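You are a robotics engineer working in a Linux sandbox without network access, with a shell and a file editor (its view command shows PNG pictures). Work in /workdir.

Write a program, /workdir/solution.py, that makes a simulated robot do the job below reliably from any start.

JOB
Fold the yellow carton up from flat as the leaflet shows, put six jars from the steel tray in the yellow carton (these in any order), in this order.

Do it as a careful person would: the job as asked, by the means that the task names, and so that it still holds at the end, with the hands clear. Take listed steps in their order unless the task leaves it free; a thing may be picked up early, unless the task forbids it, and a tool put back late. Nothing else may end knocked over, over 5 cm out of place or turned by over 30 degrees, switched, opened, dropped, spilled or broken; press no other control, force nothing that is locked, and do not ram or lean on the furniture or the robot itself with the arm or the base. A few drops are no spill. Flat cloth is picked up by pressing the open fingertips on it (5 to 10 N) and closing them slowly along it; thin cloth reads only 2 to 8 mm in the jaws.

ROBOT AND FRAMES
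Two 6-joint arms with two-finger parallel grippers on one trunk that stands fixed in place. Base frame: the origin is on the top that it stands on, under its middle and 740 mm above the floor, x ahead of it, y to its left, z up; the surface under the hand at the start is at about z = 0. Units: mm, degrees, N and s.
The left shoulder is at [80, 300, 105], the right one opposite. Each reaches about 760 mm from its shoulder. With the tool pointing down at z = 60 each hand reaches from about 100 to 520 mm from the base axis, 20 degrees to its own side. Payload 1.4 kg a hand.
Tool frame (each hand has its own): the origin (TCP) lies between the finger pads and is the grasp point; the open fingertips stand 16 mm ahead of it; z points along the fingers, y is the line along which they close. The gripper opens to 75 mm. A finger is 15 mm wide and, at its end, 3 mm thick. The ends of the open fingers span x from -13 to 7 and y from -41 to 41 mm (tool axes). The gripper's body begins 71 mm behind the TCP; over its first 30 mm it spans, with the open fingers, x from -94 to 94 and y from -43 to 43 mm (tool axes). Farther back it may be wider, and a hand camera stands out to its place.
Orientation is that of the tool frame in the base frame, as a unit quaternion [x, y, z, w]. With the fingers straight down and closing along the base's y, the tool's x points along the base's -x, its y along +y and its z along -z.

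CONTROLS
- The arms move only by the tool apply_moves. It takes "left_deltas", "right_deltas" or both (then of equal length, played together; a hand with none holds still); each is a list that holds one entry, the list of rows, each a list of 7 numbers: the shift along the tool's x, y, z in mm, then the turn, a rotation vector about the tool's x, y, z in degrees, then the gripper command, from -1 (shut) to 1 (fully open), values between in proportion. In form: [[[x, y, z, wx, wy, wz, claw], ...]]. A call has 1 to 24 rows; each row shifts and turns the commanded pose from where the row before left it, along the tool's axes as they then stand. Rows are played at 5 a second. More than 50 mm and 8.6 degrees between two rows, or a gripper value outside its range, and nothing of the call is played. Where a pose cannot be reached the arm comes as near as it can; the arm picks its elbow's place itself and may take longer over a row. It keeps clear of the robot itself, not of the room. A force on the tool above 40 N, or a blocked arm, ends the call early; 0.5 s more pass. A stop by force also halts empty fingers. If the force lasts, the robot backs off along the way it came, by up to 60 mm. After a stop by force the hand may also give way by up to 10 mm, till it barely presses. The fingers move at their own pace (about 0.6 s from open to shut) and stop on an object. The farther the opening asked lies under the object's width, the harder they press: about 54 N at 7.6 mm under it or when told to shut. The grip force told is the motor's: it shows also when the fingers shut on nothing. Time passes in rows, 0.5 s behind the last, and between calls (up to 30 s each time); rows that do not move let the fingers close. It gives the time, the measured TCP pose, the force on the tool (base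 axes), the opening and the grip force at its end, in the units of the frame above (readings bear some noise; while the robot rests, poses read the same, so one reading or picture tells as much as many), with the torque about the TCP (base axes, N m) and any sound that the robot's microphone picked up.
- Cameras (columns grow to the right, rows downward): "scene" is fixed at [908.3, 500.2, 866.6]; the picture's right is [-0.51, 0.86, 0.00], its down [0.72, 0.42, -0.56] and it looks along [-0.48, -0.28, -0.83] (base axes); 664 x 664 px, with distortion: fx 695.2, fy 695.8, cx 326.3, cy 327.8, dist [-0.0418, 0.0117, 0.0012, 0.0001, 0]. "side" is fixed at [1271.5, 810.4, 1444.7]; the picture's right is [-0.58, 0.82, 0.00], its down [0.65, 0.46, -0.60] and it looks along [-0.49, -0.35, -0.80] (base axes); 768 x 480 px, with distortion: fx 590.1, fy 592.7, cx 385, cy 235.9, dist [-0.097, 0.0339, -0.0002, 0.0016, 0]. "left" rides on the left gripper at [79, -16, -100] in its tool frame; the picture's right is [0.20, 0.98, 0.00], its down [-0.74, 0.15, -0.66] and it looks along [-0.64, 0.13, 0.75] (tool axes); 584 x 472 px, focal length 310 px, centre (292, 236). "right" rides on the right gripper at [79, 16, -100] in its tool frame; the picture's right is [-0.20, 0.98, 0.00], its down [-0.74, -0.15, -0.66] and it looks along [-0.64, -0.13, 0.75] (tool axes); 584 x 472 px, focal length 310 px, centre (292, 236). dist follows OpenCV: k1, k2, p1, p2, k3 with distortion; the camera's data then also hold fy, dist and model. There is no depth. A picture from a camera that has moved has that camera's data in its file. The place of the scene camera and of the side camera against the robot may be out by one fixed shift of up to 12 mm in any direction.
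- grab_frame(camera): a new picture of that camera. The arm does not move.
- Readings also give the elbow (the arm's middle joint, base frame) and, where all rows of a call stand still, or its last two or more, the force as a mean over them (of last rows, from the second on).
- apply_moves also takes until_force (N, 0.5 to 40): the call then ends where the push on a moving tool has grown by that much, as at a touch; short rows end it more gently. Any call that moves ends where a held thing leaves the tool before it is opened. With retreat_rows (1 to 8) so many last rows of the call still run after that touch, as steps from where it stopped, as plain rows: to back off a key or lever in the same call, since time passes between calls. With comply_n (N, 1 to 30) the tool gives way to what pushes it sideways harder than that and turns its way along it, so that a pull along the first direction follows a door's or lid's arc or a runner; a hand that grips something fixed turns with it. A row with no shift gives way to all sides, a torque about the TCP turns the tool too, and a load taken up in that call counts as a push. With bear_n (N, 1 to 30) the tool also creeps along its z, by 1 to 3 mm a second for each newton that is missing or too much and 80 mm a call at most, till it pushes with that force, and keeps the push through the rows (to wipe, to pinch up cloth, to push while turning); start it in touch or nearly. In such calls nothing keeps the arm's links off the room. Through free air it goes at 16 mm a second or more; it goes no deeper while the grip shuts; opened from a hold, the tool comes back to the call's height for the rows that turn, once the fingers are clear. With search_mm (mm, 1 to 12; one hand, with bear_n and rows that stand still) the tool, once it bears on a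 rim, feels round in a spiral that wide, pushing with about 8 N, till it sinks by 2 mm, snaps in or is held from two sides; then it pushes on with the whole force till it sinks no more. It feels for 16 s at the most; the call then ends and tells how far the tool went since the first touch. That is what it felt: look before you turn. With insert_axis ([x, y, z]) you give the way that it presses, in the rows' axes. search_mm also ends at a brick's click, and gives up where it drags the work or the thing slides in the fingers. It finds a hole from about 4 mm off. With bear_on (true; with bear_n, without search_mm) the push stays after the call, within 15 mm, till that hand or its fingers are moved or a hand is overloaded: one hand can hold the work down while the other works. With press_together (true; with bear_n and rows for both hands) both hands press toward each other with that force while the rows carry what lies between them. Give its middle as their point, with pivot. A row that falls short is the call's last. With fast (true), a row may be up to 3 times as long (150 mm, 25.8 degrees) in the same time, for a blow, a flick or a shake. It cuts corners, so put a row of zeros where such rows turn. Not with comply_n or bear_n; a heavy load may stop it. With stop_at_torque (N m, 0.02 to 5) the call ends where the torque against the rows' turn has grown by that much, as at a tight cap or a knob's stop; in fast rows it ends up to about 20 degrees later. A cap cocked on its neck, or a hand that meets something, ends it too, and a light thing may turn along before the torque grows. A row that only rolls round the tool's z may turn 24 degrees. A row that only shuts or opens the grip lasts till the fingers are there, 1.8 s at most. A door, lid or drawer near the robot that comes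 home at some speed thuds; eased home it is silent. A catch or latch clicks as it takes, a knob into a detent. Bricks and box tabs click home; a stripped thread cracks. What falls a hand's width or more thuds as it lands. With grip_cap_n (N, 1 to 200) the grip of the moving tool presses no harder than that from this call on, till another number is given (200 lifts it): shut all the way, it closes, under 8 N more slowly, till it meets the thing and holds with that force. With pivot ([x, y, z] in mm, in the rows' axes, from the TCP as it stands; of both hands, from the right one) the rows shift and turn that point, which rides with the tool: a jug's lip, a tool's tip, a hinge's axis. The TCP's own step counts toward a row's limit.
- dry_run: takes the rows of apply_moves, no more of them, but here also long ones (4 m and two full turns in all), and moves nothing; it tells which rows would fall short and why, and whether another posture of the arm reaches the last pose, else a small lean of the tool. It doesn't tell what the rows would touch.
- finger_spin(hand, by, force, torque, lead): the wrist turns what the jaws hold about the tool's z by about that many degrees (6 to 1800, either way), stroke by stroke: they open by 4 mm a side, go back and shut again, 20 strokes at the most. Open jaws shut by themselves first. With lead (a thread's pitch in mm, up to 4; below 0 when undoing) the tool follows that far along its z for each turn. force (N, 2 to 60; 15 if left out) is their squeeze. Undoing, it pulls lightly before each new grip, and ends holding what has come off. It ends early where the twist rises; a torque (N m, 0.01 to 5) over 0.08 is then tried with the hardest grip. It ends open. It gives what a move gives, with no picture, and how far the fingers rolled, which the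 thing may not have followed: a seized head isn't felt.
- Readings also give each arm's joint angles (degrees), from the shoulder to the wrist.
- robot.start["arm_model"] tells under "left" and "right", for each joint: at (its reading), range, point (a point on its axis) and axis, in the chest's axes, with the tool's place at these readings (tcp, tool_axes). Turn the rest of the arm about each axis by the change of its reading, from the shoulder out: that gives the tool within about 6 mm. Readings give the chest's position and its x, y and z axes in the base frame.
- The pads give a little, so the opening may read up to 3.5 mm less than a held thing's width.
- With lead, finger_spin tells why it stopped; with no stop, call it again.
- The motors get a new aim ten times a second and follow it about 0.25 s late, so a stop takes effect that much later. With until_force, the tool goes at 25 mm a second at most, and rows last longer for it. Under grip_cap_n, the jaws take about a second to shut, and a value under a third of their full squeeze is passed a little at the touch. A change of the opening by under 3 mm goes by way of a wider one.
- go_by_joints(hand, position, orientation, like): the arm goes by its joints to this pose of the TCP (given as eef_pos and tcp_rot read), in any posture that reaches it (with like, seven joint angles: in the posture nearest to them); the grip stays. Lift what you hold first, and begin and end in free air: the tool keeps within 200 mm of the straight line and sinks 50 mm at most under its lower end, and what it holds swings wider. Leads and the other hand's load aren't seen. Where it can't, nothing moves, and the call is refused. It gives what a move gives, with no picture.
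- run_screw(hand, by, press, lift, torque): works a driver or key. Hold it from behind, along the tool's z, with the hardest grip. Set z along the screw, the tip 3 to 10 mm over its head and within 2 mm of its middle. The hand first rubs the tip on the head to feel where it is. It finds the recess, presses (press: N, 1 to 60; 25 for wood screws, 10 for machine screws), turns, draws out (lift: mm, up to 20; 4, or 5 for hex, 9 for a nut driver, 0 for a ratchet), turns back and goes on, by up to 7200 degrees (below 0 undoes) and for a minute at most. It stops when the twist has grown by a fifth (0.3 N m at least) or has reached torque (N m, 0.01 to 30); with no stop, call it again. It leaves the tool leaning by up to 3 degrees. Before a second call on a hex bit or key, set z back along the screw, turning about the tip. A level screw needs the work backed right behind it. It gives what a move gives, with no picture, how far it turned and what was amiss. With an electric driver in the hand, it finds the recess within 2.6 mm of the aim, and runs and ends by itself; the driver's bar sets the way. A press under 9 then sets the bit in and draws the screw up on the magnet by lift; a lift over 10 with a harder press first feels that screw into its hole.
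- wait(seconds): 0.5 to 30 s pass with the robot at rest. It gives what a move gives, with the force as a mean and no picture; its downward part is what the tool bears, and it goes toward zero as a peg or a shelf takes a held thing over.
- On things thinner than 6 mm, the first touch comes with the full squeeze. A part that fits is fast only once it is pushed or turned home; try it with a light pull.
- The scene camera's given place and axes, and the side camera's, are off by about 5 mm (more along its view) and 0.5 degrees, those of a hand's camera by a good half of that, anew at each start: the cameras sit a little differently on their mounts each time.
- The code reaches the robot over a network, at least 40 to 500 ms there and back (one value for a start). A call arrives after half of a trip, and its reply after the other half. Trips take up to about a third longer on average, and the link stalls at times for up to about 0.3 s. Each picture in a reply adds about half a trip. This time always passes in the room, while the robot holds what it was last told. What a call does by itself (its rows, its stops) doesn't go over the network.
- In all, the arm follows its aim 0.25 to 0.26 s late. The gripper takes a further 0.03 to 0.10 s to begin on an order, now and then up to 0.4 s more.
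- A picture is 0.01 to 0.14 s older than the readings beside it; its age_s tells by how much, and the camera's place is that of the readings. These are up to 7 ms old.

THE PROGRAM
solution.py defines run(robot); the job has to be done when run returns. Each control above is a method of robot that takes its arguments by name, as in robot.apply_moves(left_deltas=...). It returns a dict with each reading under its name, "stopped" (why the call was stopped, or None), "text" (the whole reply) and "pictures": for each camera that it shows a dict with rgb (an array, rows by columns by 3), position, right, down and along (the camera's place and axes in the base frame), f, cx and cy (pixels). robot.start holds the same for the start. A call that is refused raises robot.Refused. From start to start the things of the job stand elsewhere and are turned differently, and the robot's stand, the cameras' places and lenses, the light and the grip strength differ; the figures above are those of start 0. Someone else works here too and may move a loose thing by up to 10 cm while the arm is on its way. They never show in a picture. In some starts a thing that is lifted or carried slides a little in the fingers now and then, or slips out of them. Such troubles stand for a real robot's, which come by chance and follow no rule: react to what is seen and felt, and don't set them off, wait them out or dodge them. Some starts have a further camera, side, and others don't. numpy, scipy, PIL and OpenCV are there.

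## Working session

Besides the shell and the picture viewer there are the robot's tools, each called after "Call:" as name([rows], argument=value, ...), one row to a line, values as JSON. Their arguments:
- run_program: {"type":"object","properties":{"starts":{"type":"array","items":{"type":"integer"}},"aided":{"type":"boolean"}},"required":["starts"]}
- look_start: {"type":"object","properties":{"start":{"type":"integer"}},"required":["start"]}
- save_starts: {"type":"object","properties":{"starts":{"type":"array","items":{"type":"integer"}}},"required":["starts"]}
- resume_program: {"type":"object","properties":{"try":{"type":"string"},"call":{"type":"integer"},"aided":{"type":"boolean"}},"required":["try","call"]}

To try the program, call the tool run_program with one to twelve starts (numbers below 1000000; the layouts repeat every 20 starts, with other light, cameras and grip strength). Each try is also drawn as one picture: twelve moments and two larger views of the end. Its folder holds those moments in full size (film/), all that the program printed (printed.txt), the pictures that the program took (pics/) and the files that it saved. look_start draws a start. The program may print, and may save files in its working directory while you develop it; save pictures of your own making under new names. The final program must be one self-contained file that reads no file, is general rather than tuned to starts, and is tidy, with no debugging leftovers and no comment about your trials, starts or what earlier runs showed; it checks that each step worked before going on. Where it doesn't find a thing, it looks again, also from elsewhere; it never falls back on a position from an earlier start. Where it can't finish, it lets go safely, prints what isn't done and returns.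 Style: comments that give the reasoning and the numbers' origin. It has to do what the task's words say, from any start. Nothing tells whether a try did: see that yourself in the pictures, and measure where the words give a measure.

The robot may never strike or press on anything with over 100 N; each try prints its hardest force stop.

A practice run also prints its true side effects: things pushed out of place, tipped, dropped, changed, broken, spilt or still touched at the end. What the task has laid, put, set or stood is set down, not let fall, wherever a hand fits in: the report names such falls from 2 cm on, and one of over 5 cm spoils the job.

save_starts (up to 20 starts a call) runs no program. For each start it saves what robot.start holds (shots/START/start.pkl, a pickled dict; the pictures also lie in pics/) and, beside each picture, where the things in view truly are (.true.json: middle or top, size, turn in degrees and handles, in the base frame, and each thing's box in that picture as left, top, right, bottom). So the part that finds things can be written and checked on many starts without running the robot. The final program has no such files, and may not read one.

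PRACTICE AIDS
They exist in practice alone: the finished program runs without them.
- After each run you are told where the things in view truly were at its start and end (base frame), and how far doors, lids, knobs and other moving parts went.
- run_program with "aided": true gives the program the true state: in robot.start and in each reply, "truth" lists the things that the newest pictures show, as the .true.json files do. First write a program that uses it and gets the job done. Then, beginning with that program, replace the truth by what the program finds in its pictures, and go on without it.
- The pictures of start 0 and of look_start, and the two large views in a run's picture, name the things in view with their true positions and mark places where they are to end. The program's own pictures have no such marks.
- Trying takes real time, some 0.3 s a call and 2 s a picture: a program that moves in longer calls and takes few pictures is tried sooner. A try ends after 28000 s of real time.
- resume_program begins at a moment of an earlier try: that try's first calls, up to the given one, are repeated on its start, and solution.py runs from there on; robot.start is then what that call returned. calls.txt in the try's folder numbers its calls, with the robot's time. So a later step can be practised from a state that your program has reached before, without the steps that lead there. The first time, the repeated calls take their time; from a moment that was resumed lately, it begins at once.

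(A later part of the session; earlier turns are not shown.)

```bash
cd /workdir; wc -l src/*.py; grep -n "ASIDE\|def study\|def scene\|def peer\|def take_stock\|coarse_place\|has been moved" src/*.py
```

```text
   138 src/a_kin.py
   150 src/b_arm.py
   103 src/c_box.py
   178 src/d_plan.py
   524 src/e_see.py
   197 src/f_eyes.py
   576 src/g_fold.py
   353 src/h_jars.py
    12 src/i_main.py
  2231 total
src/e_see.py:219:def coarse_place(views, carton, shift, turn):
src/e_see.py:279:            other, share = fit_carton(views, coarse_place(views, other, shift, 6), radii=(6, 3))
src/f_eyes.py:7:ASIDE = np.array([[-60, -36, 124, 82, 90, 0], [10, -40, 110, 84, 90, 0]], float)  # out of the scene camera's way
src/f_eyes.py:27:    carton = coarse_place(views, guess, 130, 36)
src/f_eyes.py:62:        rough = [coarse_place(views, Carton(320, 200, yaw), 160, 12) for yaw in range(-60, 91, 30)]
src/f_eyes.py:63:        return max((fit_carton(views, coarse_place(views, blank, 40, 6)) for blank in rough), key=lambda fit: fit[1])[0]
src/f_eyes.py:109:    def scene(self):
src/f_eyes.py:119:    def peer(self, carton, side):
src/f_eyes.py:125:        self.go(ASIDE[0])
src/f_eyes.py:169:    def study(self, guess, creases=(), more=()):
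src/f_eyes.py:173:        for joints in ASIDE:
src/f_eyes.py:196:            raise Trouble("the carton has been moved")
src/h_jars.py:71:    def take_stock(self, tray=False, doubt=False, expected=None):
src/h_jars.py:82:            eyes.go(ASIDE[0])
src/h_jars.py:155:                raise Trouble("the tray has been moved")
src/h_jars.py:286:                raise Trouble("a jar has been moved")
```

```bash
cd /workdir; cat src/f_eyes.py
```

```text
# ---------------------------------------------------------------- what is known of the scene

# Postures (joint angles) from which the hand camera sees the blank, the table's edge and the leaflet.
# They differ widely in every joint, so that each joint's zero error shows.
SURVEY = np.array([[-18, 17, 100, 82, 41, 48], [-27, 5, 96, 79, 48, 103], [-25, -5, 80, 80, 50, 90],
                   [-12, -36, 124, 82, 53, 79], [10, -40, 110, 84, 90, 0], [40, 1, 106, 82, 105, -9]], float)
ASIDE = np.array([[-60, -36, 124, 82, 90, 0], [10, -40, 110, 84, 90, 0]], float)  # out of the scene camera's way
END = ("outer", "top", "inner")
# What an end may look like: flat, lifted, sprung back from a roll, half rolled, tucked in.
END_STATES = [(0, 0, 0), (25, 0, 0), (50, 0, 0), (70, 0, 0), (0, 35, 0), (25, 25, 0), (45, 12, 12), (46, 30, 8),
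              (40, 15, 40), (30, 60, 6), (50, 54, 8), (50, 52, 30), (52, 42, 62), (75, 70, 50), (90, 80, 100)]


def fold_options(creases):
    """The other ways in which these creases may have been left."""
    if creases[0][0] == "outer":
        return [dict(zip(creases, state)) for state in END_STATES]
    return [{creases[0]: deg} for deg in range(-50 if creases[0][0] == "ear" else 0, 111, 10)]


def end_creases(side):
    return [(name, side) for name in END]


def find_carton(views, guess, creases):
    """The carton near the guess, with these creases as they are seen; and the share of its outline that is confirmed."""
    carton = coarse_place(views, guess, 130, 36)
    if creases:
        carton = likeliest(views, carton, guess, fold_options(creases), 45 * (len(creases) > 1))
    loose = {crease: 4 for crease, deg in carton.folds.items() if abs(deg) > 5}
    return fit_carton(views, carton, {**loose, **dict.fromkeys(creases, 10)})


def fallen_block(lie):
    return Block(lie[:3], (50 * cos(lie[3]) + JAR_RADIUS * abs(sin(lie[3])), JAR_RADIUS), 0, 2 * jar_pose(lie)[0][2])


class Eyes:
    """Keeps track of the carton, the jars, the tray, the leaflet and the table's edge."""

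    def __init__(self, arm):
        self.arm = arm
        self.errors = {"left": np.zeros(6), "scene": np.zeros(6)}
        self.carton = self.tray = self.leaflet = self.view = None
        self.jars, self.fallen, self.edge, self.seemed = np.zeros((0, 2)), [], np.inf, np.zeros(3)

    def snap(self, camera="scene"):
        picture = self.arm.robot.grab_frame(camera=camera)["pictures"][camera]
        return View(picture, self.arm.q).mount(self.arm, self.errors[camera]).drop_floor(self.edge)

    def masked(self, view):
        return view.hide(self.arm, self.jars, self.leaflet)

    def go(self, joints):
        way = self.arm.pose(joints).but(gap=75)
        self.arm.play(self.arm.route(way, 130) + [way])

    def find_blank(self, view):
        """The leaflet's drawings are yellow too, so it is sought at several turns, and its outline decides."""
        self.jars = find_lids(view, JAR_TOP)
        views = [self.masked(view)]
        rough = [coarse_place(views, Carton(320, 200, yaw), 160, 12) for yaw in range(-60, 91, 30)]
        return max((fit_carton(views, coarse_place(views, blank, 40, 6)) for blank in rough), key=lambda fit: fit[1])[0]

    def touch(self, blank):
        """The joints' readings with the shut fingertips resting on the blank."""
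        arm = self.arm
        down = at_tip(blank.world([0, 0, CARD]), tool(-Z, Y), 0)
        down = arm.eased(down)
        up = arm.eased(down.but(35 * Z))
        arm.play(arm.route(up, 40) + arm.line(up, down.but(force=-8 * Z), 12) + [down.but(force=-8 * Z)])
        for deeper in (8, 16):
            if arm.now.p[2] < arm.aim.p[2] + 7:  # nothing holds the hand back yet
                arm.play([down.but(-deeper * Z, force=-8 * Z)] * 2)
        joints = arm.q
        arm.play([up])
        return joints

    def survey(self):
        """Finds everything, and the errors of the arm and the cameras."""
        arm = self.arm
        for needed in (0.72, 0.72, 0.6, 0.5):  # less of the outline is confirmed if somebody moves the blank meanwhile
            views = [self.snap()]
            touches = [self.touch(self.find_blank(views[0]))]
            for k, joints in enumerate(SURVEY):
                self.go(joints)
                views.append(self.masked(self.snap("left")))
                if k in (3, 5):
                    views.append(self.snap())
                    blank = self.find_blank(views[-1])
            self.carton, self.errors["left"], self.errors["scene"], share = calibrate(arm, views, touches, blank)
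            if share > needed:
                break
            arm.zero, arm.shift, self.errors = np.zeros(6), np.zeros(3), dict.fromkeys(self.errors, np.zeros(6))
        else:
            raise Trouble("the flat carton was not found")
        self.edge, self.leaflet = find_table_edge(views), find_leaflet(views)
        self.look(self.carton)
        if not len(self.jars):
            raise Trouble("the jars were not found")
        self.tray = find_tray(self.view, np.median(self.jars, 0), np.arange(0, 180, 3), 100, self.jars)

    def table(self, tray=True, but=None):
        """The things to keep clear of, without the jar that stands at `but`."""
        blocks = [POLE, Block(self.leaflet, (220, 96), lean=0.5, height=270)] + [Block(self.tray, TRAY, 0, RIM)] * tray
        jars = [Block([*jar, 0], rounding=JAR_RADIUS, height=JAR_TOP) for jar in self.jars] + [*map(fallen_block, self.fallen)]
        return Table(self.edge, blocks + [jar for jar in jars if but is None or norm(jar.place[:2] - but) > 20])

    def scene(self):
        """A new picture of the scene camera, with the jars found in it."""
        self.view = self.snap()
        self.jars = find_lids(self.view, JAR_TOP)
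        return self.masked(self.view)

    def match(self, guess, creases=(), more=()):
        """The carton in a new picture (and any more), and the share of its outline that they confirm."""
        return find_carton([self.scene(), *more], guess, creases)

    def peer(self, carton, side):
        """A picture of an end from over the carton's floor; the scene camera may see that end edge-on."""
        arm = self.arm
        way = arm.eased(carton.ways([Way([side * 80, 0, 165], tool(0.2 * side * X - Z, side * Y), 75)])[0])
        arm.play(arm.route(way, 135) + [way])
        view = self.masked(self.snap("left"))
        self.go(ASIDE[0])
        return view

    def sees_lid(self, jar):
        """Whether the hand's camera shows a standing jar there. It goes by the lid's side; the glossy top mirrors the hand."""
        view, heights = self.snap("left"), np.arange(JAR_TOP + 10, JAR_TOP - 40, -2.)
        facing = rot(Z, angle(*(view.place[:2] - jar)[::-1]) + np.arange(-55, 56, 10)) @ X
        side = np.r_[jar, 0] + JAR_RADIUS * facing + heights[:, None, None] * Z
        red = np.nan_to_num(view.sample(view.lid, view.pixels(side))).mean(1)
        # Far out the arm sags more than it reads, so the lid's lower rim seems some 6 mm higher.
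        return red.max() > 0.55 and abs(crossing(red[None], heights)[0] - (JAR_TOP - LID_HEIGHT + 6)) < 11

    def peek(self, spot):
        """A picture of that spot from over the jars, in the part of the hand camera's view that the fingers leave free."""
        arm, out, far = self.arm, unit(spot - BASE), max(210, radius(spot))  # nearer, the hand crowds the arm's foot
        lean = np.interp(far, (300, 650), (8, 35))
        R = tool(out * sin(lean) - Z * cos(lean), np.cross(Z, out))
        sight = R @ unit([-0.3, 0.06, 1.05])
        way = arm.eased(Way(BASE + far * out + 30 * Z - R @ CAMERA + sight * (160 + (R @ CAMERA)[2]) / sight[2], R, 75))
        if self.table(False).hand_room(way.p, way.R) > 15:
            arm.play(arm.route(way, 130) + [way] * 2)
        return self.snap("left")

    def search(self):
        """Looks the table over with the hand's camera too. The scene camera alone may miss a jar,
        or take the lid of a fallen one for that of a standing one farther off."""
        ends = np.array([self.carton.place, self.tray]) * [1, 1, 0]
        views = [self.snap()] + [self.peek(BASE + far * unit([1 - share, share] @ ends - BASE))
                                 for far, share in zip((640, 530, 420, 310, 210), (1, 1, 0.5, 0, 0))]
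        lids = find_lids(views[0], JAR_TOP)
        lies = sort_out([view.hide(self.arm, (), self.leaflet) for view in views], self.carton, lids,
                        Table(self.edge, self.table().blocks[:2] + [TURRET]))
        self.jars, self.fallen = lies[lies[:, 3] == 90, :2], lies[lies[:, 3] != 90]

    def look(self, guess, creases=(), more=()):
        """Finds the carton again after a step that should have left it as guessed, but may have left these
        creases otherwise. A surprise is not taken on trust from one picture, in which the arm may hide much."""
        carton, share = self.match(guess, creases, more)
        bent = max([abs(carton.folds[crease] - guess.folds[crease]) for crease in creases], default=0)
        if share > 0.75 and bent < 20 and apart(carton.place, guess.place, 130) < 45:
            self.carton = carton
        else:
            self.study(guess, creases, more)

    def study(self, guess, creases=(), more=()):
        """Finds the carton with the hand's camera over both its ends, and with the scene camera while the arm
        stands aside. If its outline still does not fit, some other crease is not as it was thought to be."""
        near, views = [self.peek(guess.world(side * HALF_U * X)) for side in SIDES], []
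        for joints in ASIDE:
            self.go(joints)
            views.append(self.scene())
        views += [*map(self.masked, near), *more]
        carton, share = find_carton(views, guess, creases)
        for other in [*map(end_creases, SIDES)] + [[crease] for crease in CREASES if crease[0] not in END]:
            if share < 0.75 and (found := find_carton(views, guess.moved(folds=carton.folds), other))[1] > share + 0.1:
                carton, share = found
        if share < 0.5:
            raise Trouble("the carton is not to be made out")
        self.carton = carton

    def in_place(self):
        """Whether the carton still lies where it was seen. If it seems to have gone to the same place
        as the last time, a better look has put that right since: the arm hides too much of it."""
        carton, share = self.match(self.carton)
        moved = share > 0.6 and apart(carton.place, np.array([self.carton.place, self.seemed]), 130).min() > 9
        if moved:
            self.carton, self.seemed = carton, carton.place
        return not moved

    def confirm(self):
        if not self.in_place():
            raise Trouble("the carton has been moved")
```

```bash
cd /workdir; cat src/h_jars.py
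```

```text
# ---------------------------------------------------------------- the jars

GRIP_HEIGHT = 84  # over a jar's foot: on its lid and neck, so that it hangs upright
SLOTS = np.array([[u, v, 0] for u in (-78, 0, 78) for v in (-42, 42)], float)  # even room to walls and neighbours
EASY_REACH = 635  # further from the arm's axis, the hand lies so flat that its camera meets the carton's wall
SAG = 14  # a rising, loaded hand may truly be this much lower than its aim
JAR_HULL = np.array([[JAR_RADIUS * cos(a), JAR_RADIUS * sin(a), z - GRIP_HEIGHT] for a in range(0, 360, 45) for z in (0, 50)])
TRAY_RIM = np.vstack([np.linspace(a, b, 8) for a, b in zip(TRAY_CORNERS, np.roll(TRAY_CORNERS, 1, 0))])


def bearing(point):
    return angle(point[1] - BASE[1], point[0] - BASE[0])


def jar_way(spot, foot, heading, tilt, gap=0):
    """The grip on an upright jar whose foot is that high; the fingers lean out by tilt, toward heading."""
    out = rot(Z, heading) @ X
    return Way([*spot[:2], foot + GRIP_HEIGHT], tool(out * sin(tilt) - Z * cos(tilt), np.cross(Z, out)), gap)


def end_grips(middles, axes, tilt, sign):
    """Grips on the lid end of jars in any poses. The fingers point to the foot, leaning by tilt toward the jar's own x."""
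    R = axes @ tool(X * sin(tilt) - Z * cos(tilt), sign * Y)
    return middles + (GRIP_HEIGHT - 50) * axes[..., 2], R


def tray_stance(tips, sign):
    """Poses that put the shut tips there, leaning out no more than the reach asks, the camera to one side."""
    out = unit((tips - BASE) * [1, 1, 0])
    tilt = np.clip((radius(tips) - 430) * 0.225, 8, 62)[..., None]
    z, y = out * sin(tilt) - Z * cos(tilt), sign * (out * cos(tilt) + Z * sin(tilt))
    return tips - TIP * z, np.stack([np.cross(y, z), y, z], -1)


class Packer(Work):
    """Puts the jars in the finished carton."""

    def __init__(self, arm, eyes):
        super().__init__(arm, eyes)
        self.home, self.missed = eyes.tray, []

    def pack(self):
        self.until(lambda: self.loading_rating(self.carton.place[None])[0][0] < 500,
                   lambda: self.carry(self.loading_rating), 4, "the carton is not set down where it can be filled")
        self.take_stock(tray=True)
        self.home = self.eyes.tray
        try:
            self.until(lambda: len(self.packed()) == 6, self.next_jar, 24, "not all six jars are in the carton")
        finally:
            self.until(lambda: self.astray(self.eyes.tray) < 1, self.return_tray, 7, "the tray is not back in its place")

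    def loading_rating(self, places):
        """Wholly on the table, clear of the arm's foot, and short of where the tray will be drawn to."""
        reaches = radius(self.eyes.jars) if len(self.eyes.jars) else np.array([EASY_REACH])
        limit = max(385, reaches.min() - max(0, reaches.max() - EASY_REACH) - 100)
        corners = placed(self.carton.panels()["floor",][0], places)
        faults = [2 * (corners[..., 1].max(1) - self.eyes.edge + 8), radius(corners).max(1) - limit,
                  225 - radius(placed(SLOTS, places)).min(1), 0.5 * (40 - self.table().room(self.carton.rim(), places))]
        return (np.maximum(faults, 0) ** 2).sum(0), np.zeros(len(places), int)

    def inside(self, place, half):
        """Which of the jars stand within that rectangle."""
        return Block(place, half).distance(np.c_[self.eyes.jars, np.zeros(len(self.eyes.jars))]) < -10

    def packed(self):
        return self.eyes.jars[self.inside(self.carton.place, (HALF_U, HALF_V))]

    def waiting(self):
        return self.eyes.jars[~self.inside(self.carton.place, (HALF_U, HALF_V))]

    def take_stock(self, tray=False, doubt=False, expected=None):
        """Finds the carton and all the jars, and the tray if asked. Unless six jars are seen to stand,
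        one of them where it is expected, the arm steps aside for another look, and then searches."""
        eyes = self.eyes

        def unsure():
            return doubt or len(eyes.jars) != 6 or (expected is not None and norm(eyes.jars - expected).min() > 25)

        doubt = doubt or len(eyes.fallen) > 0
        eyes.look(self.carton)
        if unsure():
            eyes.go(ASIDE[0])
            eyes.look(self.carton)
        if unsure():
            eyes.search()
        if tray:
            eyes.tray = find_tray(eyes.view, eyes.tray[:2], eyes.tray[2] + np.arange(-36, 37, 2), 135, self.waiting())

    def next_jar(self):
        eyes = self.eyes
        if len(eyes.jars) + len(eyes.fallen) != 6:  # a hidden jar may stand in a slot that looks free
            self.take_stock()
        packed, waiting = self.packed(), self.waiting()
        # A fallen jar comes first, as it may lie in the others' way; but they may as well be in its way.
        if (len(self.missed) < 4 or not len(waiting)) and any(map(self.right_jar, eyes.fallen)):
            return
        if not len(waiting):
            raise Trouble("a jar has fallen where the hand cannot take it" if len(eyes.fallen) else "a jar is not to be seen")
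        off_slot = norm(packed[:, None] - self.carton.world(SLOTS)[:, :2]).min(1)
        if off_slot.max(initial=0) > 20 and len(self.free_slots()) < len(waiting):  # it takes up two places
            self.move_jar(packed[off_slot.argmax()])
        elif self.inside(eyes.tray, TRAY).sum() == len(waiting) and radius(waiting).max() > EASY_REACH + 15:
            self.draw_tray(waiting)
        else:
            self.move_jar(waiting[radius(waiting).argmin()])

    # ------------------------------------------------------------ the tray, whose far jars are out of reach

    def slide_tray(self, price):
        """One straight push of a fingertip on the tray's rim, from inside or from outside."""
        arm, eyes = self.arm, self.eyes
        fixed = Table(eyes.edge, eyes.table(False).blocks[:2] + self.carton.walls() + [TURRET])
        jars = Table(eyes.edge, eyes.table(False).blocks[2:] + [POLE])
        rim = [(np.array([u, side * TRAY[1], 4]), side * Y) for side in SIDES for u in (-115, -65, -43, -20, 0, 20, 43, 65, 115)]
        rim += [(np.array([side * TRAY[0], v, 4]), side * X) for side in SIDES for v in (-70, -22, 0, 22, 70)]
        spots = [(spot - 6 * out, out) for spot, out in rim] + [(spot - 2 * out, -out) for spot, out in rim]  # it slopes
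        spots += [(corner - 7 * np.sign(corner) + 4 * Z, unit(np.sign(corner))) for corner in TRAY_CORNERS]

        def stances(track, tips):
            """The side for the camera that lets the hand go farthest; and its room at each tip."""
            options, back = [], rot(Z, eyes.tray[2] - track[:, 2])  # the jars ride along with the tray
            for sign in SIDES:
                p, R = tray_stance(tips, sign)
                riding = np.einsum("nij,nj->ni", back, p - track * [1, 1, 0]) + eyes.tray * [1, 1, 0]
                options.append((sign, np.min([3 * ease(arm, p, R)[1], fixed.hand_room(p, R), fixed.clearance(tips) - 8,
                                              jars.hand_room(riding, back @ R, np.vstack([BALLS, FLANKS]), -99)], 0)))
            return max(options, key=lambda option: (np.append(option[1] < 7, True).argmax(), option[1].min()))

        def inside(tips, inward):
            return inward[:2] @ (tips[0, :2] - eyes.tray[:2]) > 0

        def path(tips, inward):
            return run_up(tips, inward, 12 if inside(tips, inward) else 24)  # the rim is seen to about 10 mm

        def room(track):
            rims = placed(TRAY_RIM, track)
            return np.minimum.accumulate(np.minimum(fixed.clearance(rims).min(1), eyes.edge + 30 - rims[..., 1].max(1)))

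        def blocked(track, tips, inward):
            if radius(tips[0]) > 715:
                return np.ones(len(track), bool)
            spare, tips = room(track), path(tips, inward)
            return (spare < min(0, spare[0] - 3)) | (stances(track, tips)[1] < 7) | (tips[:, 1] > eyes.edge - 18)

        def cost(track):
            return price(track) + np.maximum(0, 22 - room(track)) ** 2 / 3

        track, tips, inward = plan_shove(eyes.tray, spots, 90, blocked, cost, self.futile)
        sign = stances(track, path(tips, inward))[0]

        def check():
            seen = find_tray(eyes.masked(eyes.snap()), eyes.tray[:2], eyes.tray[2] + np.arange(-24, 25, 3), 110, self.waiting())
            if apart(seen, eyes.tray, 80) > 25:
                self.take_stock(tray=True)
                raise Trouble("the tray has been moved")

        # The tip bears on the tray's floor or on the table, so that it cannot ride up over the rim.
        # Pushing away from the arm it digs in by itself, like a pole, and would jam if it were pressed down too.
        down, drag = (5, 1.5) if inside(tips, inward) else (2, 3)
        down *= 1 - 1.2 * max(0, unit(tips[-1] - tips[0]) @ unit(tips[0] - BASE))
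        self.shove(path(tips, inward)[0], tips[0], tips[-1], lambda tip: Way(*tray_stance(tip, sign), 0),
                   down, drag + 0.6 * len(self.waiting()), check)
        eyes.tray = track[len(track) * 3 // 5]  # it is sought round here, whether it has gone all the way or not
        self.take_stock(tray=True)
        self.judge_push(track, tips, eyes.tray)

    def draw_tray(self, jars):
        tray = self.eyes.tray
        own = np.c_[jars - tray[:2], np.zeros(len(jars))] @ rot(Z, tray[2])
        self.slide_tray(lambda track: 10 * np.maximum(0, radius(placed(own, track)).max(1) - EASY_REACH + 10) +
                        wrap(track[:, 2] - self.home[2]) ** 2 / 2)

    def astray(self, places):
        """How far the tray is from its own place. Under 1 is about half of what the task allows: 26 mm and 15 degrees."""
        return np.hypot(norm((places - self.home)[..., :2]) / 26, wrap(places[..., 2] - self.home[2]) / 15)

    def return_tray(self):
        self.take_stock(tray=True)
        if self.astray(self.eyes.tray) >= 1:
            self.slide_tray(lambda track: 260 * self.astray(track))

    # ------------------------------------------------------------ one jar

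    def rooms(self, table, p, R, gap):
        """The room (mm, or 3 for each degree to a joint's limit) that the hand has in these poses."""
        half = max(gap, 53) / 2 + 4
        fingers = np.array([(x, side * half, z, 4) for side in SIDES for x, z in ((4, 12), (-6, 12), (4, -20), (-30, -20))])
        return np.minimum(3 * ease(self.arm, p, R)[1], table.hand_room(p, R, np.vstack([BALLS, fingers])))

    def room(self, table, ways, loaded=False):
        """The least room along these waypoints."""
        p, R = np.array([way.p for way in ways]), np.array([way.R for way in ways])
        room = self.rooms(table, p, R, ways[0].gap).min()
        return min(room, table.clearance(p[:, None] + JAR_HULL - SAG * Z).min()) if loaded else room

    def passage(self, table, tilt, jar, heading, slot, final):
        """The way from just over the jar's place to over its slot, as low as the things between allow; and its room."""
        options = []
        lifted = jar - 14 * unit(jar - BASE[:2])
        for (foot, last), climb in itertools.product(((92, 76), (80, 76), (136, 124), (124, 124)), (0.25, 0.45, 0.7)):
            ways = [jar_way(lifted + (slot - lifted) * share, np.interp(share, (0, climb, 0.8, 1), (40, foot, foot, last)),
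                            heading + (final - heading) * share, tilt) for share in np.linspace(0, 1, 13)]
            options.append((min(15, self.room(table, ways, True)), ways))
        return max(options, key=lambda option: option[0])

    def free_slots(self, but=None):
        """The empty places in the carton, the near ones first, each shifted a little away from jars that crowd it."""
        shifts = np.array([[u, v, 0] for u in range(-10, 11, 2) for v in range(-10, 11, 2)])
        slots = []
        for slot in SLOTS:
            spots = self.carton.world(slot + shifts)[:, :2]
            to_walls = ([HALF_U - 9, HALF_V - 2] - abs(slot + shifts)[:, :2]).min(1) - JAR_RADIUS
            to_jars = self.eyes.table(False, but).clearance(np.c_[spots, np.zeros(len(spots))]) - JAR_RADIUS
            best = (np.minimum(np.minimum(to_walls + 12, to_jars), 25) - 0.2 * norm(shifts)).argmax()
            slots += [spots[best]] * bool(to_jars[best] > 8)
        return sorted(slots, key=radius)

    def nearer_spots(self, jar):
        """Places on the tray that other jars have left, nearer to the arm than this jar."""
        spots = placed(TRAY_JARS, self.eyes.tray[None])[0]
        free = (self.eyes.table(False).clearance(spots) > JAR_RADIUS + 17) & (radius(spots) < radius(jar) - 30)
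        return sorted(spots[free, :2], key=radius)

    def plan_jar(self, jar, slots):
        """The room that the best plan leaves; the grip, the way to one of the slots, and the pose that sets the jar down."""
        table = self.eyes.table(but=jar).plus(self.carton.walls() + [TURRET])
        foot = JAR_TOP - 100 if Block(self.eyes.tray, TRAY).distance(np.r_[jar, 0]) < 0 else 0
        best = -4, None  # as a last resort a finger may brush a neighbour
        for tilt in range(15, 61, 5):
            grips = [(jar_way(jar, foot, bearing(jar) + turn, tilt, 75), bearing(jar) + turn) for turn in (0, -15, 15, -30, 30)]
            rooms = [min(12, self.room(table, [grip.but(back=back) for back in (0, 35, 70)] + [grip.but(15 * Z)])) for grip, _ in grips]
            (grip, heading), grip_room = grips[np.argmax(rooms)], max(rooms)
            # Near slots are filled first, with the near jars, which allow the most upright hand.
            for slot in slots * bool(grip_room > best[0]):
                sets = [(jar_way(slot, CARD, bearing(slot) + turn, tilt, 66), bearing(slot) + turn)
                        for turn in (0, -10, 10, -20, 20, -35, 35, -50, 50)]
                rooms = [min(10, self.room(table, [way, way.but(40 * Z), way.but(20 * Z, back=50)])) for way, _ in sets]
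                down, final = sets[np.argmax(rooms)]
                if max(rooms) > best[0]:
                    room, ways = self.passage(table, tilt, jar, heading, slot, final)
                    if min(room, grip_room, max(rooms)) > best[0]:
                        best = min(room, grip_room, max(rooms)), (grip, ways, down)
                if best[0] >= 8:
                    return best
        return best

    def has_jar(self):
        return self.arm.aim_gap < 20 and 44 < self.arm.gap < 60  # a lid reads 50 mm in the jaws

    def sag(self):
        """By how much the soft arm rests off its aim."""
        return np.clip(self.arm.aim.p - self.arm.now.p, -12, 12)

    def take(self, above, grip):
        """Goes in and shuts the fingers; gives the aim that holds them at the grip."""
        arm, near = self.arm, grip.but(back=35)
        arm.play(arm.glide(above, near))
        there = arm.feasible(grip.but(self.sag()))
        arm.play(arm.glide(near, there, 12) + [there] + [there.but(gap=0)] * 3)
        return there.but(gap=0)

    def set_down(self, way, anyhow=False):
        """Lowers the jar and lets go of it; but not if it has come to stand on something else."""
        arm, seated = self.arm, way.but(self.sag(), gap=0)
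        softly = [seated.but(4 * Z), seated.but(force=-4 * Z)]
        arm.play(arm.glide(arm.aim, seated.but(12 * Z), 20) + [arm.feasible(way) for way in softly])
        if not self.has_jar() or (arm.now.p[2] > way.p[2] + 18 and not anyhow):
            return False
        here = arm.now.but(gap=66)
        arm.play([here] * 3 + arm.glide(here, arm.eased(here.but(25 * Z, back=55)), 15), insist=True)
        return True

    def move_jar(self, jar):
        arm, eyes = self.arm, self.eyes
        room, plan = self.plan_jar(jar, self.free_slots(jar))
        if room < 6:  # taken again from nearer by, the jar allows a more upright hand
            room, plan = max((room, plan), self.plan_jar(jar, self.nearer_spots(jar)), key=lambda option: option[0])
        if plan is None:
            raise Trouble("a jar is out of reach")
        grip, passage, down = plan
        above = arm.eased(grip.but(20 * Z, back=70))
        arm.play(arm.route(above, 130) + [above] * 2)
        if not eyes.sees_lid(jar):
            self.take_stock(tray=True, doubt=True)
            if not np.any(norm(eyes.jars - jar) < 6):
                raise Trouble("a jar has been moved")
            arm.play(arm.route(above, 130))
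        there = self.take(above, grip)
        path = [arm.feasible(way) for way in [there.but(14 * Z)] + [way.but((there.p - grip.p) * Z) for way in passage]]
        if not (self.has_jar() and arm.play(path) and self.has_jar() and eyes.in_place() and self.set_down(down)):
            if self.has_jar():  # the way is barred, the carton moved or the slot taken, so the jar goes back
                arm.play(path[np.argmin([norm(way.p - arm.now.p) for way in path]):0:-1])
                self.set_down(grip, anyhow=True)
            arm.withdraw()
        self.take_stock(expected=down.p[:2])

    # ------------------------------------------------------------ a jar that has fallen over

    def plan_righting(self, lie):
        """A grip on the jar, and a free spot where the same grip stands it up. The hand can lean by some 70 degrees
        there, so it must take the jar leaning toward its foot. Failing that, the jar is laid down nearer and turned."""
        eyes, (middle, axes) = self.eyes, jar_pose(lie)
        corners = placed(TRAY_CORNERS * 0.97, eyes.tray[None])[0, :, :2]
        rims = [Block([*(a + b) / 2, angle(*(b - a)[::-1])], (norm(b - a) / 2, 0), 4, RIM)
                for a, b in zip(corners, np.roll(corners, 1, 0))]
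        table = eyes.table(False, lie[:2]).plus(self.carton.walls() + rims + [TURRET])
        lies = np.mgrid[200:620:20, 40:eyes.edge - 55:20, 0:360:15, 0:91:90].reshape(4, -1).T
        lies = lies[radius(lies) > 330]  # nearer by, the carton and the arm's foot hem a jar in
        middles, goals = jar_pose(lies)
        ends = (middles[:, None] + [[-30], [0], [30]] * goals[:, None, :, 2]) * [1, 1, 0]
        spare = table.plus([Block(self.carton.place, (HALF_U, HALF_V), 15)]).clearance(ends).min(1) - JAR_RADIUS
        handy = (radius(lies) < 550) & (cos(lies[:, 2] - bearing(lies.T)) < 0.2)  # the lid does not point away from the arm
        upright, laid = (np.flatnonzero((spare > 10) & kind) for kind in (lies[:, 3] > 0, (lies[:, 3] == 0) & handy))
        some = np.r_[upright, laid, laid]
        rolls = np.r_[0 * upright, np.repeat((-12, 12), len(laid))]
        goals, merits = (middles[some], goals[some] @ rot(Z, rolls)), np.minimum(spare[some], 40) / 10 + lies[some, 3] / 12

        def rooms(p, R, gap):
            return np.min([self.rooms(table, at, R, gap) for at in (p, p + 40 * Z, p - 45 * R[..., 2] + 10 * Z)], 0)

        best, turns = (-np.inf, None), np.arange(-40, 41, 5)
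        for tilt, sign in itertools.product(range(20, 141, 10), SIDES):
            p, R = end_grips(middle, axes @ rot(Z, turns), tilt, sign)
            taking = np.minimum(rooms(p, R, 66), 9) - 0.12 * abs(turns)  # on a slant, the lower finger rolls the jar away
            grip = Way(p[taking.argmax()], R[taking.argmax()], 66 + np.clip(2 * taking.max(), 0, 9))
            tried = sum(norm(rotvec(grip.R.T @ other.R)) < 15 for other in self.missed)
            if taking.max() > -12 and taking.max() + merits.max(initial=-np.inf) - 5 * tried > best[0]:
                p, R = end_grips(*goals, tilt, sign)
                setting = rooms(p, R, 66)
                scores = np.where(setting > 3, np.minimum(setting / 2, taking.max()) + merits - 5 * tried, -np.inf)
                if scores.max() > best[0]:
                    best = scores.max(), (grip, Way(p[scores.argmax()], R[scores.argmax()], 66))
        return best[1]

    def right_jar(self, lie):
        """Tries to stand the jar up; False if there is no way to."""
        arm, plan = self.arm, self.plan_righting(lie)
        if plan is None:
            return False
        grip, down = plan
        above = arm.eased(grip.but(20 * Z, back=70))
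        arm.play(arm.route(arm.eased(above.but(max(0, 125 - lowest(above)) * Z)), 130))
        arm.play(arm.glide(arm.aim, above))
        there = self.take(above, grip)
        self.missed = [] if self.has_jar() else self.missed + [grip]
        lifted, over = (arm.eased(way.but((235 - way.p[2]) * Z, gap=0)) for way in (there, down))  # clear of standing jars
        if self.has_jar() and arm.play(arm.glide(there, lifted)) and arm.play(arm.route(over, 125)):
            arm.play(arm.glide(over, down.but(45 * Z, gap=0)))
            self.set_down(down, anyhow=True)
        arm.withdraw()
        self.take_stock()
        return True
```

```bash
cd /workdir; sed -n 1,200p src/g_fold.py
```

```text
# ---------------------------------------------------------------- moves on the card
# All in the carton's frame. A style is (place along the crease, sign, pitch), as in Hinge.grip.
# A crease gives like a spring up to its greatest bend so far and keeps about 0.6 of what goes beyond 17 degrees.

SLOPE = 38  # the fingers' slope when they take a flat flap; the wrist allows little less
WALL_DEPTH, WALL_BEND = 24, 146  # bent further, the hand meets the floor
EAR_BEND = 160
END_LENGTH = OUTER + TOP + INNER
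END_DEPTH, END_BEND = 68, 97  # the pinch spans the two upper creases, so that only the lowest gives; more wedges the walls apart
INNER_DEPTH, ROLL = 23, 152  # rolled further, the gripper's body meets the long walls
INNER_GRIP = INNER - INNER_DEPTH
WALL_STYLES = list(itertools.product((-90, -45, 0, 45, 90), SIDES, range(-30, 31, 10)))
LIFT_STYLES = list(itertools.product((0,), SIDES, (0,)))  # pitched, the gripper's body meets the edge of so deep a pinch
END_STYLES = list(itertools.product((0,), SIDES, range(-30, 31, 10)))
EAR_STYLES = list(itertools.product(SIDES, (-15, 0, 15)))


def run_up(tips, inward, length=12):
    """A pushing fingertip's points, begun that far short of the edge, where it is set down."""
    return np.vstack([tips[0] - length * inward, tips[1:]])


def flap_lie(carton, crease):
    """How far a flap's free edge is from its crease, the slope of that line, and the flap's slope at the edge."""
    if crease[0] == "wall":
        return WALL, max(0, carton.folds[crease]), max(0, carton.folds[crease])
    slopes = np.maximum(0, np.cumsum([carton.folds[crease] for crease in end_creases(crease[1])]))
    out, up = [OUTER, TOP, INNER] @ cos(slopes), [OUTER, TOP, INNER] @ sin(slopes)
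    return np.hypot(out, up), angle(up, out), slopes[-1]


def catch_slope(lie):
    return max(SLOPE, lie[1] + 8, lie[2])


def catch_ways(hinge, length, depth, lie, place, sign, pitch):
    """Takes a flap that overhangs the table: in from outside with one finger beneath it, then up and shut
    together, so that its edge stays where it first lay on that finger. A long flap leaves the open jaws
    little play, so they come in on a slant that keeps the upper finger off it till the last."""
    (chord, start, _), slope = lie, catch_slope(lie)
    out, up = hinge.flap(slope)
    held = hinge.grip(slope, length - depth, place, sign, pitch)

    def lifted(deg, spare=0):
        edge = hinge.point + place * hinge.along + np.interp(deg, (start, slope), (chord, length)) * hinge.flap(deg)[0]
        gap = min(75, CARD + depth * sin(slope - deg) / cos(slope - deg) + spare)
        return at_tip(edge - depth * out - up * CARD / 2, held.R, gap, -sign)

    beyond, above = hinge.flap(start)
    under = lifted(start, 26).but(-9 * above)
    outside = under.but(beyond * (depth * cos(slope - start) + 12) + above * 0.3 * (depth - WALL_DEPTH))
    rising = [lifted(deg) for deg in np.linspace(start, slope - 8, 4)]
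    return [outside, under, rising[0]] + rising + [held] * 2


def bend_ways(flap, start, end, radius, place, sign, pitch, step=8):
    """Swings a pinched panel. flap(deg) gives its crease and that crease's fold when the panel slopes by deg."""
    return [hinge.grip(fold, radius, place, sign, pitch).but(2 * Z) for hinge, fold in map(flap, span(start, end, step))]


def plain(hinge):
    return lambda deg: (hinge, deg)


def ear_job(hinge, start, end, step):
    """Swings an ear, pinched from above 55 mm from its crease and about 20 mm deep."""
    def job(sign, pitch):
        ways = []
        for deg in np.r_[start, span(start, end, step)]:
            out, up = hinge.flap(deg)
            R = tool(out * sin(pitch) - hinge.along * cos(pitch), sign * up)
            ways.append(at_tip(hinge.point + 55 * out + 26 * hinge.along, R, 0))
        return ways
    return job


def end_hinge(hinge, outer, top):
    """The inner wall's crease, for these folds of the two creases below it."""
    return hinge.next(outer, OUTER).next(top, TOP)


def end_flap(carton, side):
    """How an end bends when its inner wall is turned. The loose carton takes up no sideways force,
    so all three creases carry the same moment, and each gives like a spring up to its former
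    greatest bend. Beyond that it is the top crease that is to yield."""
    hinge = carton.hinge(("outer", side))
    rest = np.array([carton.folds[crease] for crease in end_creases(side)])
    worked = np.clip(np.maximum(rest, 0) / 0.6 + 13, rest + 1, np.maximum(92, rest + 1))
    folds = np.array([2 * rest - worked, worked, worked + [0, 100, 0]])

    def flap(deg):
        outer, top = (np.interp(deg, folds.sum(1), folds[:, k]) for k in (0, 1))
        return end_hinge(hinge, outer, top), deg - outer - top
    return flap


def sprung(carton, side):
    """Whether this end was rolled before and has sprung back."""
    return carton.folds["top", side] > 35


def rolled_way(carton, side, sign, pitch):
    """The pinch on the inner wall at the end of the roll, with the outer wall upright."""
    return end_hinge(carton.hinge(("outer", side)), 91, ROLL - 104).grip(13, INNER_GRIP, 0, sign, pitch)


def roll_ways(carton, side, sign, pitch):
    """The waypoints that take an end's inner wall, and those that roll it over the carton."""
    hinge, flap = carton.hinge(("outer", side)), end_flap(carton, side)
    rest = min(ROLL, sum(carton.folds[crease] for crease in end_creases(side)))
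    start = max(68, rest)  # the wrist may not reach a flatter pose, so the closing fingers lift the flap to this
    out, up = hinge.flap(start)

    def lifted(deg, spare=0):
        inner, fold = flap(deg)
        gap = CARD + INNER_DEPTH * sin(start - deg) / cos(start - deg)
        tip = inner.point + INNER * inner.flap(fold)[0] - INNER_DEPTH * out + up * (gap - CARD) / 2
        return at_tip(tip, hinge.grip(start, 0, 0, sign, pitch).R, gap, 0).but(gap=gap + spare)

    taken = [lifted(rest, 30)] * 2 + [lifted(rest, 10)] + [lifted(deg) for deg in np.linspace(rest, start, 3)]
    ways = [inner.grip(fold, INNER_GRIP, 0, sign, pitch) for inner, fold in map(flap, span(start, ROLL, 4.5))]
    last = rolled_way(carton, side, sign, pitch)
    ways += [last.but(p - last.p) for p in np.linspace(ways[-1].p, last.p, int(norm(ways[-1].p - last.p) / 4) + 1)[1:]]
    # The two upper creases are about equally strong, but the tabs only reach their slots if the upper bend lies in
    # the top one. A push downward loads that one the more. It may begin once the pinch is inside the outer wall's
    # foot; a pull inward, against the table's friction, keeps that wall upright under it. A top crease that is
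    # bent already needs no push, and would give so far under it that the outer wall stayed down.
    rolled = []
    for way in ways:
        inside = (hinge.point - way.p - TIP * way.R[:, 2]) @ hinge.out
        down, inward, drag = (np.interp(inside, at, (0, most)) for at, most in (((-4, 14), 9), ((-21, 5), 3), ((-4, 30), 6)))
        rolled.append(way.but(-drag * hinge.out, force=None if sprung(carton, side) else -down * Z - inward * hinge.out))
    return taken + [lifted(start, -CARD)] * 2, rolled


def press_way(hinge, sign, pitch, roll, lean, gap, finger, down, inward, slide):
    """One fingertip (1: the one toward the carton's middle) bears on the inner wall, which is turned
    by roll against the upright outer wall. The fingers slope by lean."""
    top = np.clip(roll - 12, 0, 92)
    inner = end_hinge(hinge, 90, top)
    out, up = inner.flap(roll - top)
    R = hinge.grip(lean, 0, 0, sign, pitch).R
    tip = inner.point + (INNER_GRIP + slide) * out - up * CARD / 2
    return at_tip(tip, R, gap, finger * sign, -down * Z - inward * hinge.out)


# The hand cannot follow the inner wall down into the carton, so it goes on by pressing. The upper finger
# presses the wall level, while the other opens wide enough to pass its edge. The fingers meet on it and the
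# inner one takes over; the other opens out past the outer wall. The inner finger then sweeps the wall down
# and in, till the fingers stand astride both walls; it slides near to the wall's edge, or the tabs would
# jam on the floor.
# Rows: steps to it, share of the pitch, then the arguments of press_way from roll on.
PRESS = np.array([
    (0, 1, 62, ROLL, 3, -1, 7, 1, 0), (4, 1, 66, 146, 22, -1, 7, 1, 0), (8, 0.6, 78, 118, 46, -1, 7, 1, 0),
    (4, 0.3, 92, 106, 46, -1, 6.5, 0.5, 0), (7, 0.3, 94, 78, 46, -1, 6, 0.5, 0), (5, 0.3, 92, 78, 0, -1, 5.5, 0.5, 0),
    (5, 0.3, 90, 116, 0, 1, 4.5, 0.5, 3), (7, 0.3, 90, 116, 60, 1, 4.5, 0.5, 3), (3, 0.3, 104, 94, 60, 1, 5, 0.5, 3),
    (4, 0.3, 128, 92, 42, 1, 6, 0, 2), (3, 0.3, 145, 94, 35, 1, 7, 0, 9), (3, 0.3, 152, 96, 32, 1, 5, 0, 17),
    (4, 0.3, 180, 88, 8, 1, 0, 0, 17)])


def press_ways(carton, side, sign, pitch):
    rows = np.vstack([np.linspace(a[1:], b[1:], int(b[0]) + 1)[1:] for a, b in zip(PRESS, PRESS[1:])])
    ways = [press_way(carton.hinge(("outer", side)), sign, pitch * share, *key) for share, *key in rows]
    for way, gap in zip(ways[1:], rows[:, 3]):
        way.gap = gap  # the fingers answer a row sooner than the arm
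    return ways


def seat_way(carton, side, sign, pitch):
    """Fingers astride an end's two walls, their tips some 15 mm over the floor."""
    return press_way(carton.hinge(("outer", side)), sign, pitch * PRESS[-1, 1], 180, 90, 8, 1, 0, 0, 15).but(gap=0)


# ---------------------------------------------------------------- handling the carton

def strain(joints):
    """A cost for working near the joints' limits."""
    return np.where(joints < 1, np.inf, np.maximum(0, 9 - joints) ** 2 * 8)


class Work:
    """What the steps share. A rating gives, for places of the carton, a cost and the best style for a step."""

    def __init__(self, arm, eyes):
        self.arm, self.eyes, self.futile = arm, eyes, []

    @property
    def carton(self):
        return self.eyes.carton

    def table(self):
        """For planning the carton's way, the tray and the jars on it count as one block."""
        table, tray = self.eyes.table(False), Block(self.eyes.tray, TRAY, 0, JAR_TOP)
        return Table(table.edge, [tray] + [b for b in table.blocks if tray.distance(np.r_[b.place[:2], 0]) > -20])

    def play(self, ways, **options):
        return self.arm.play(self.carton.ways(ways), **options)

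    def holds(self):
        return 0.9 < self.arm.gap < 12  # pinched card reads about 2 mm, empty jaws 0
```

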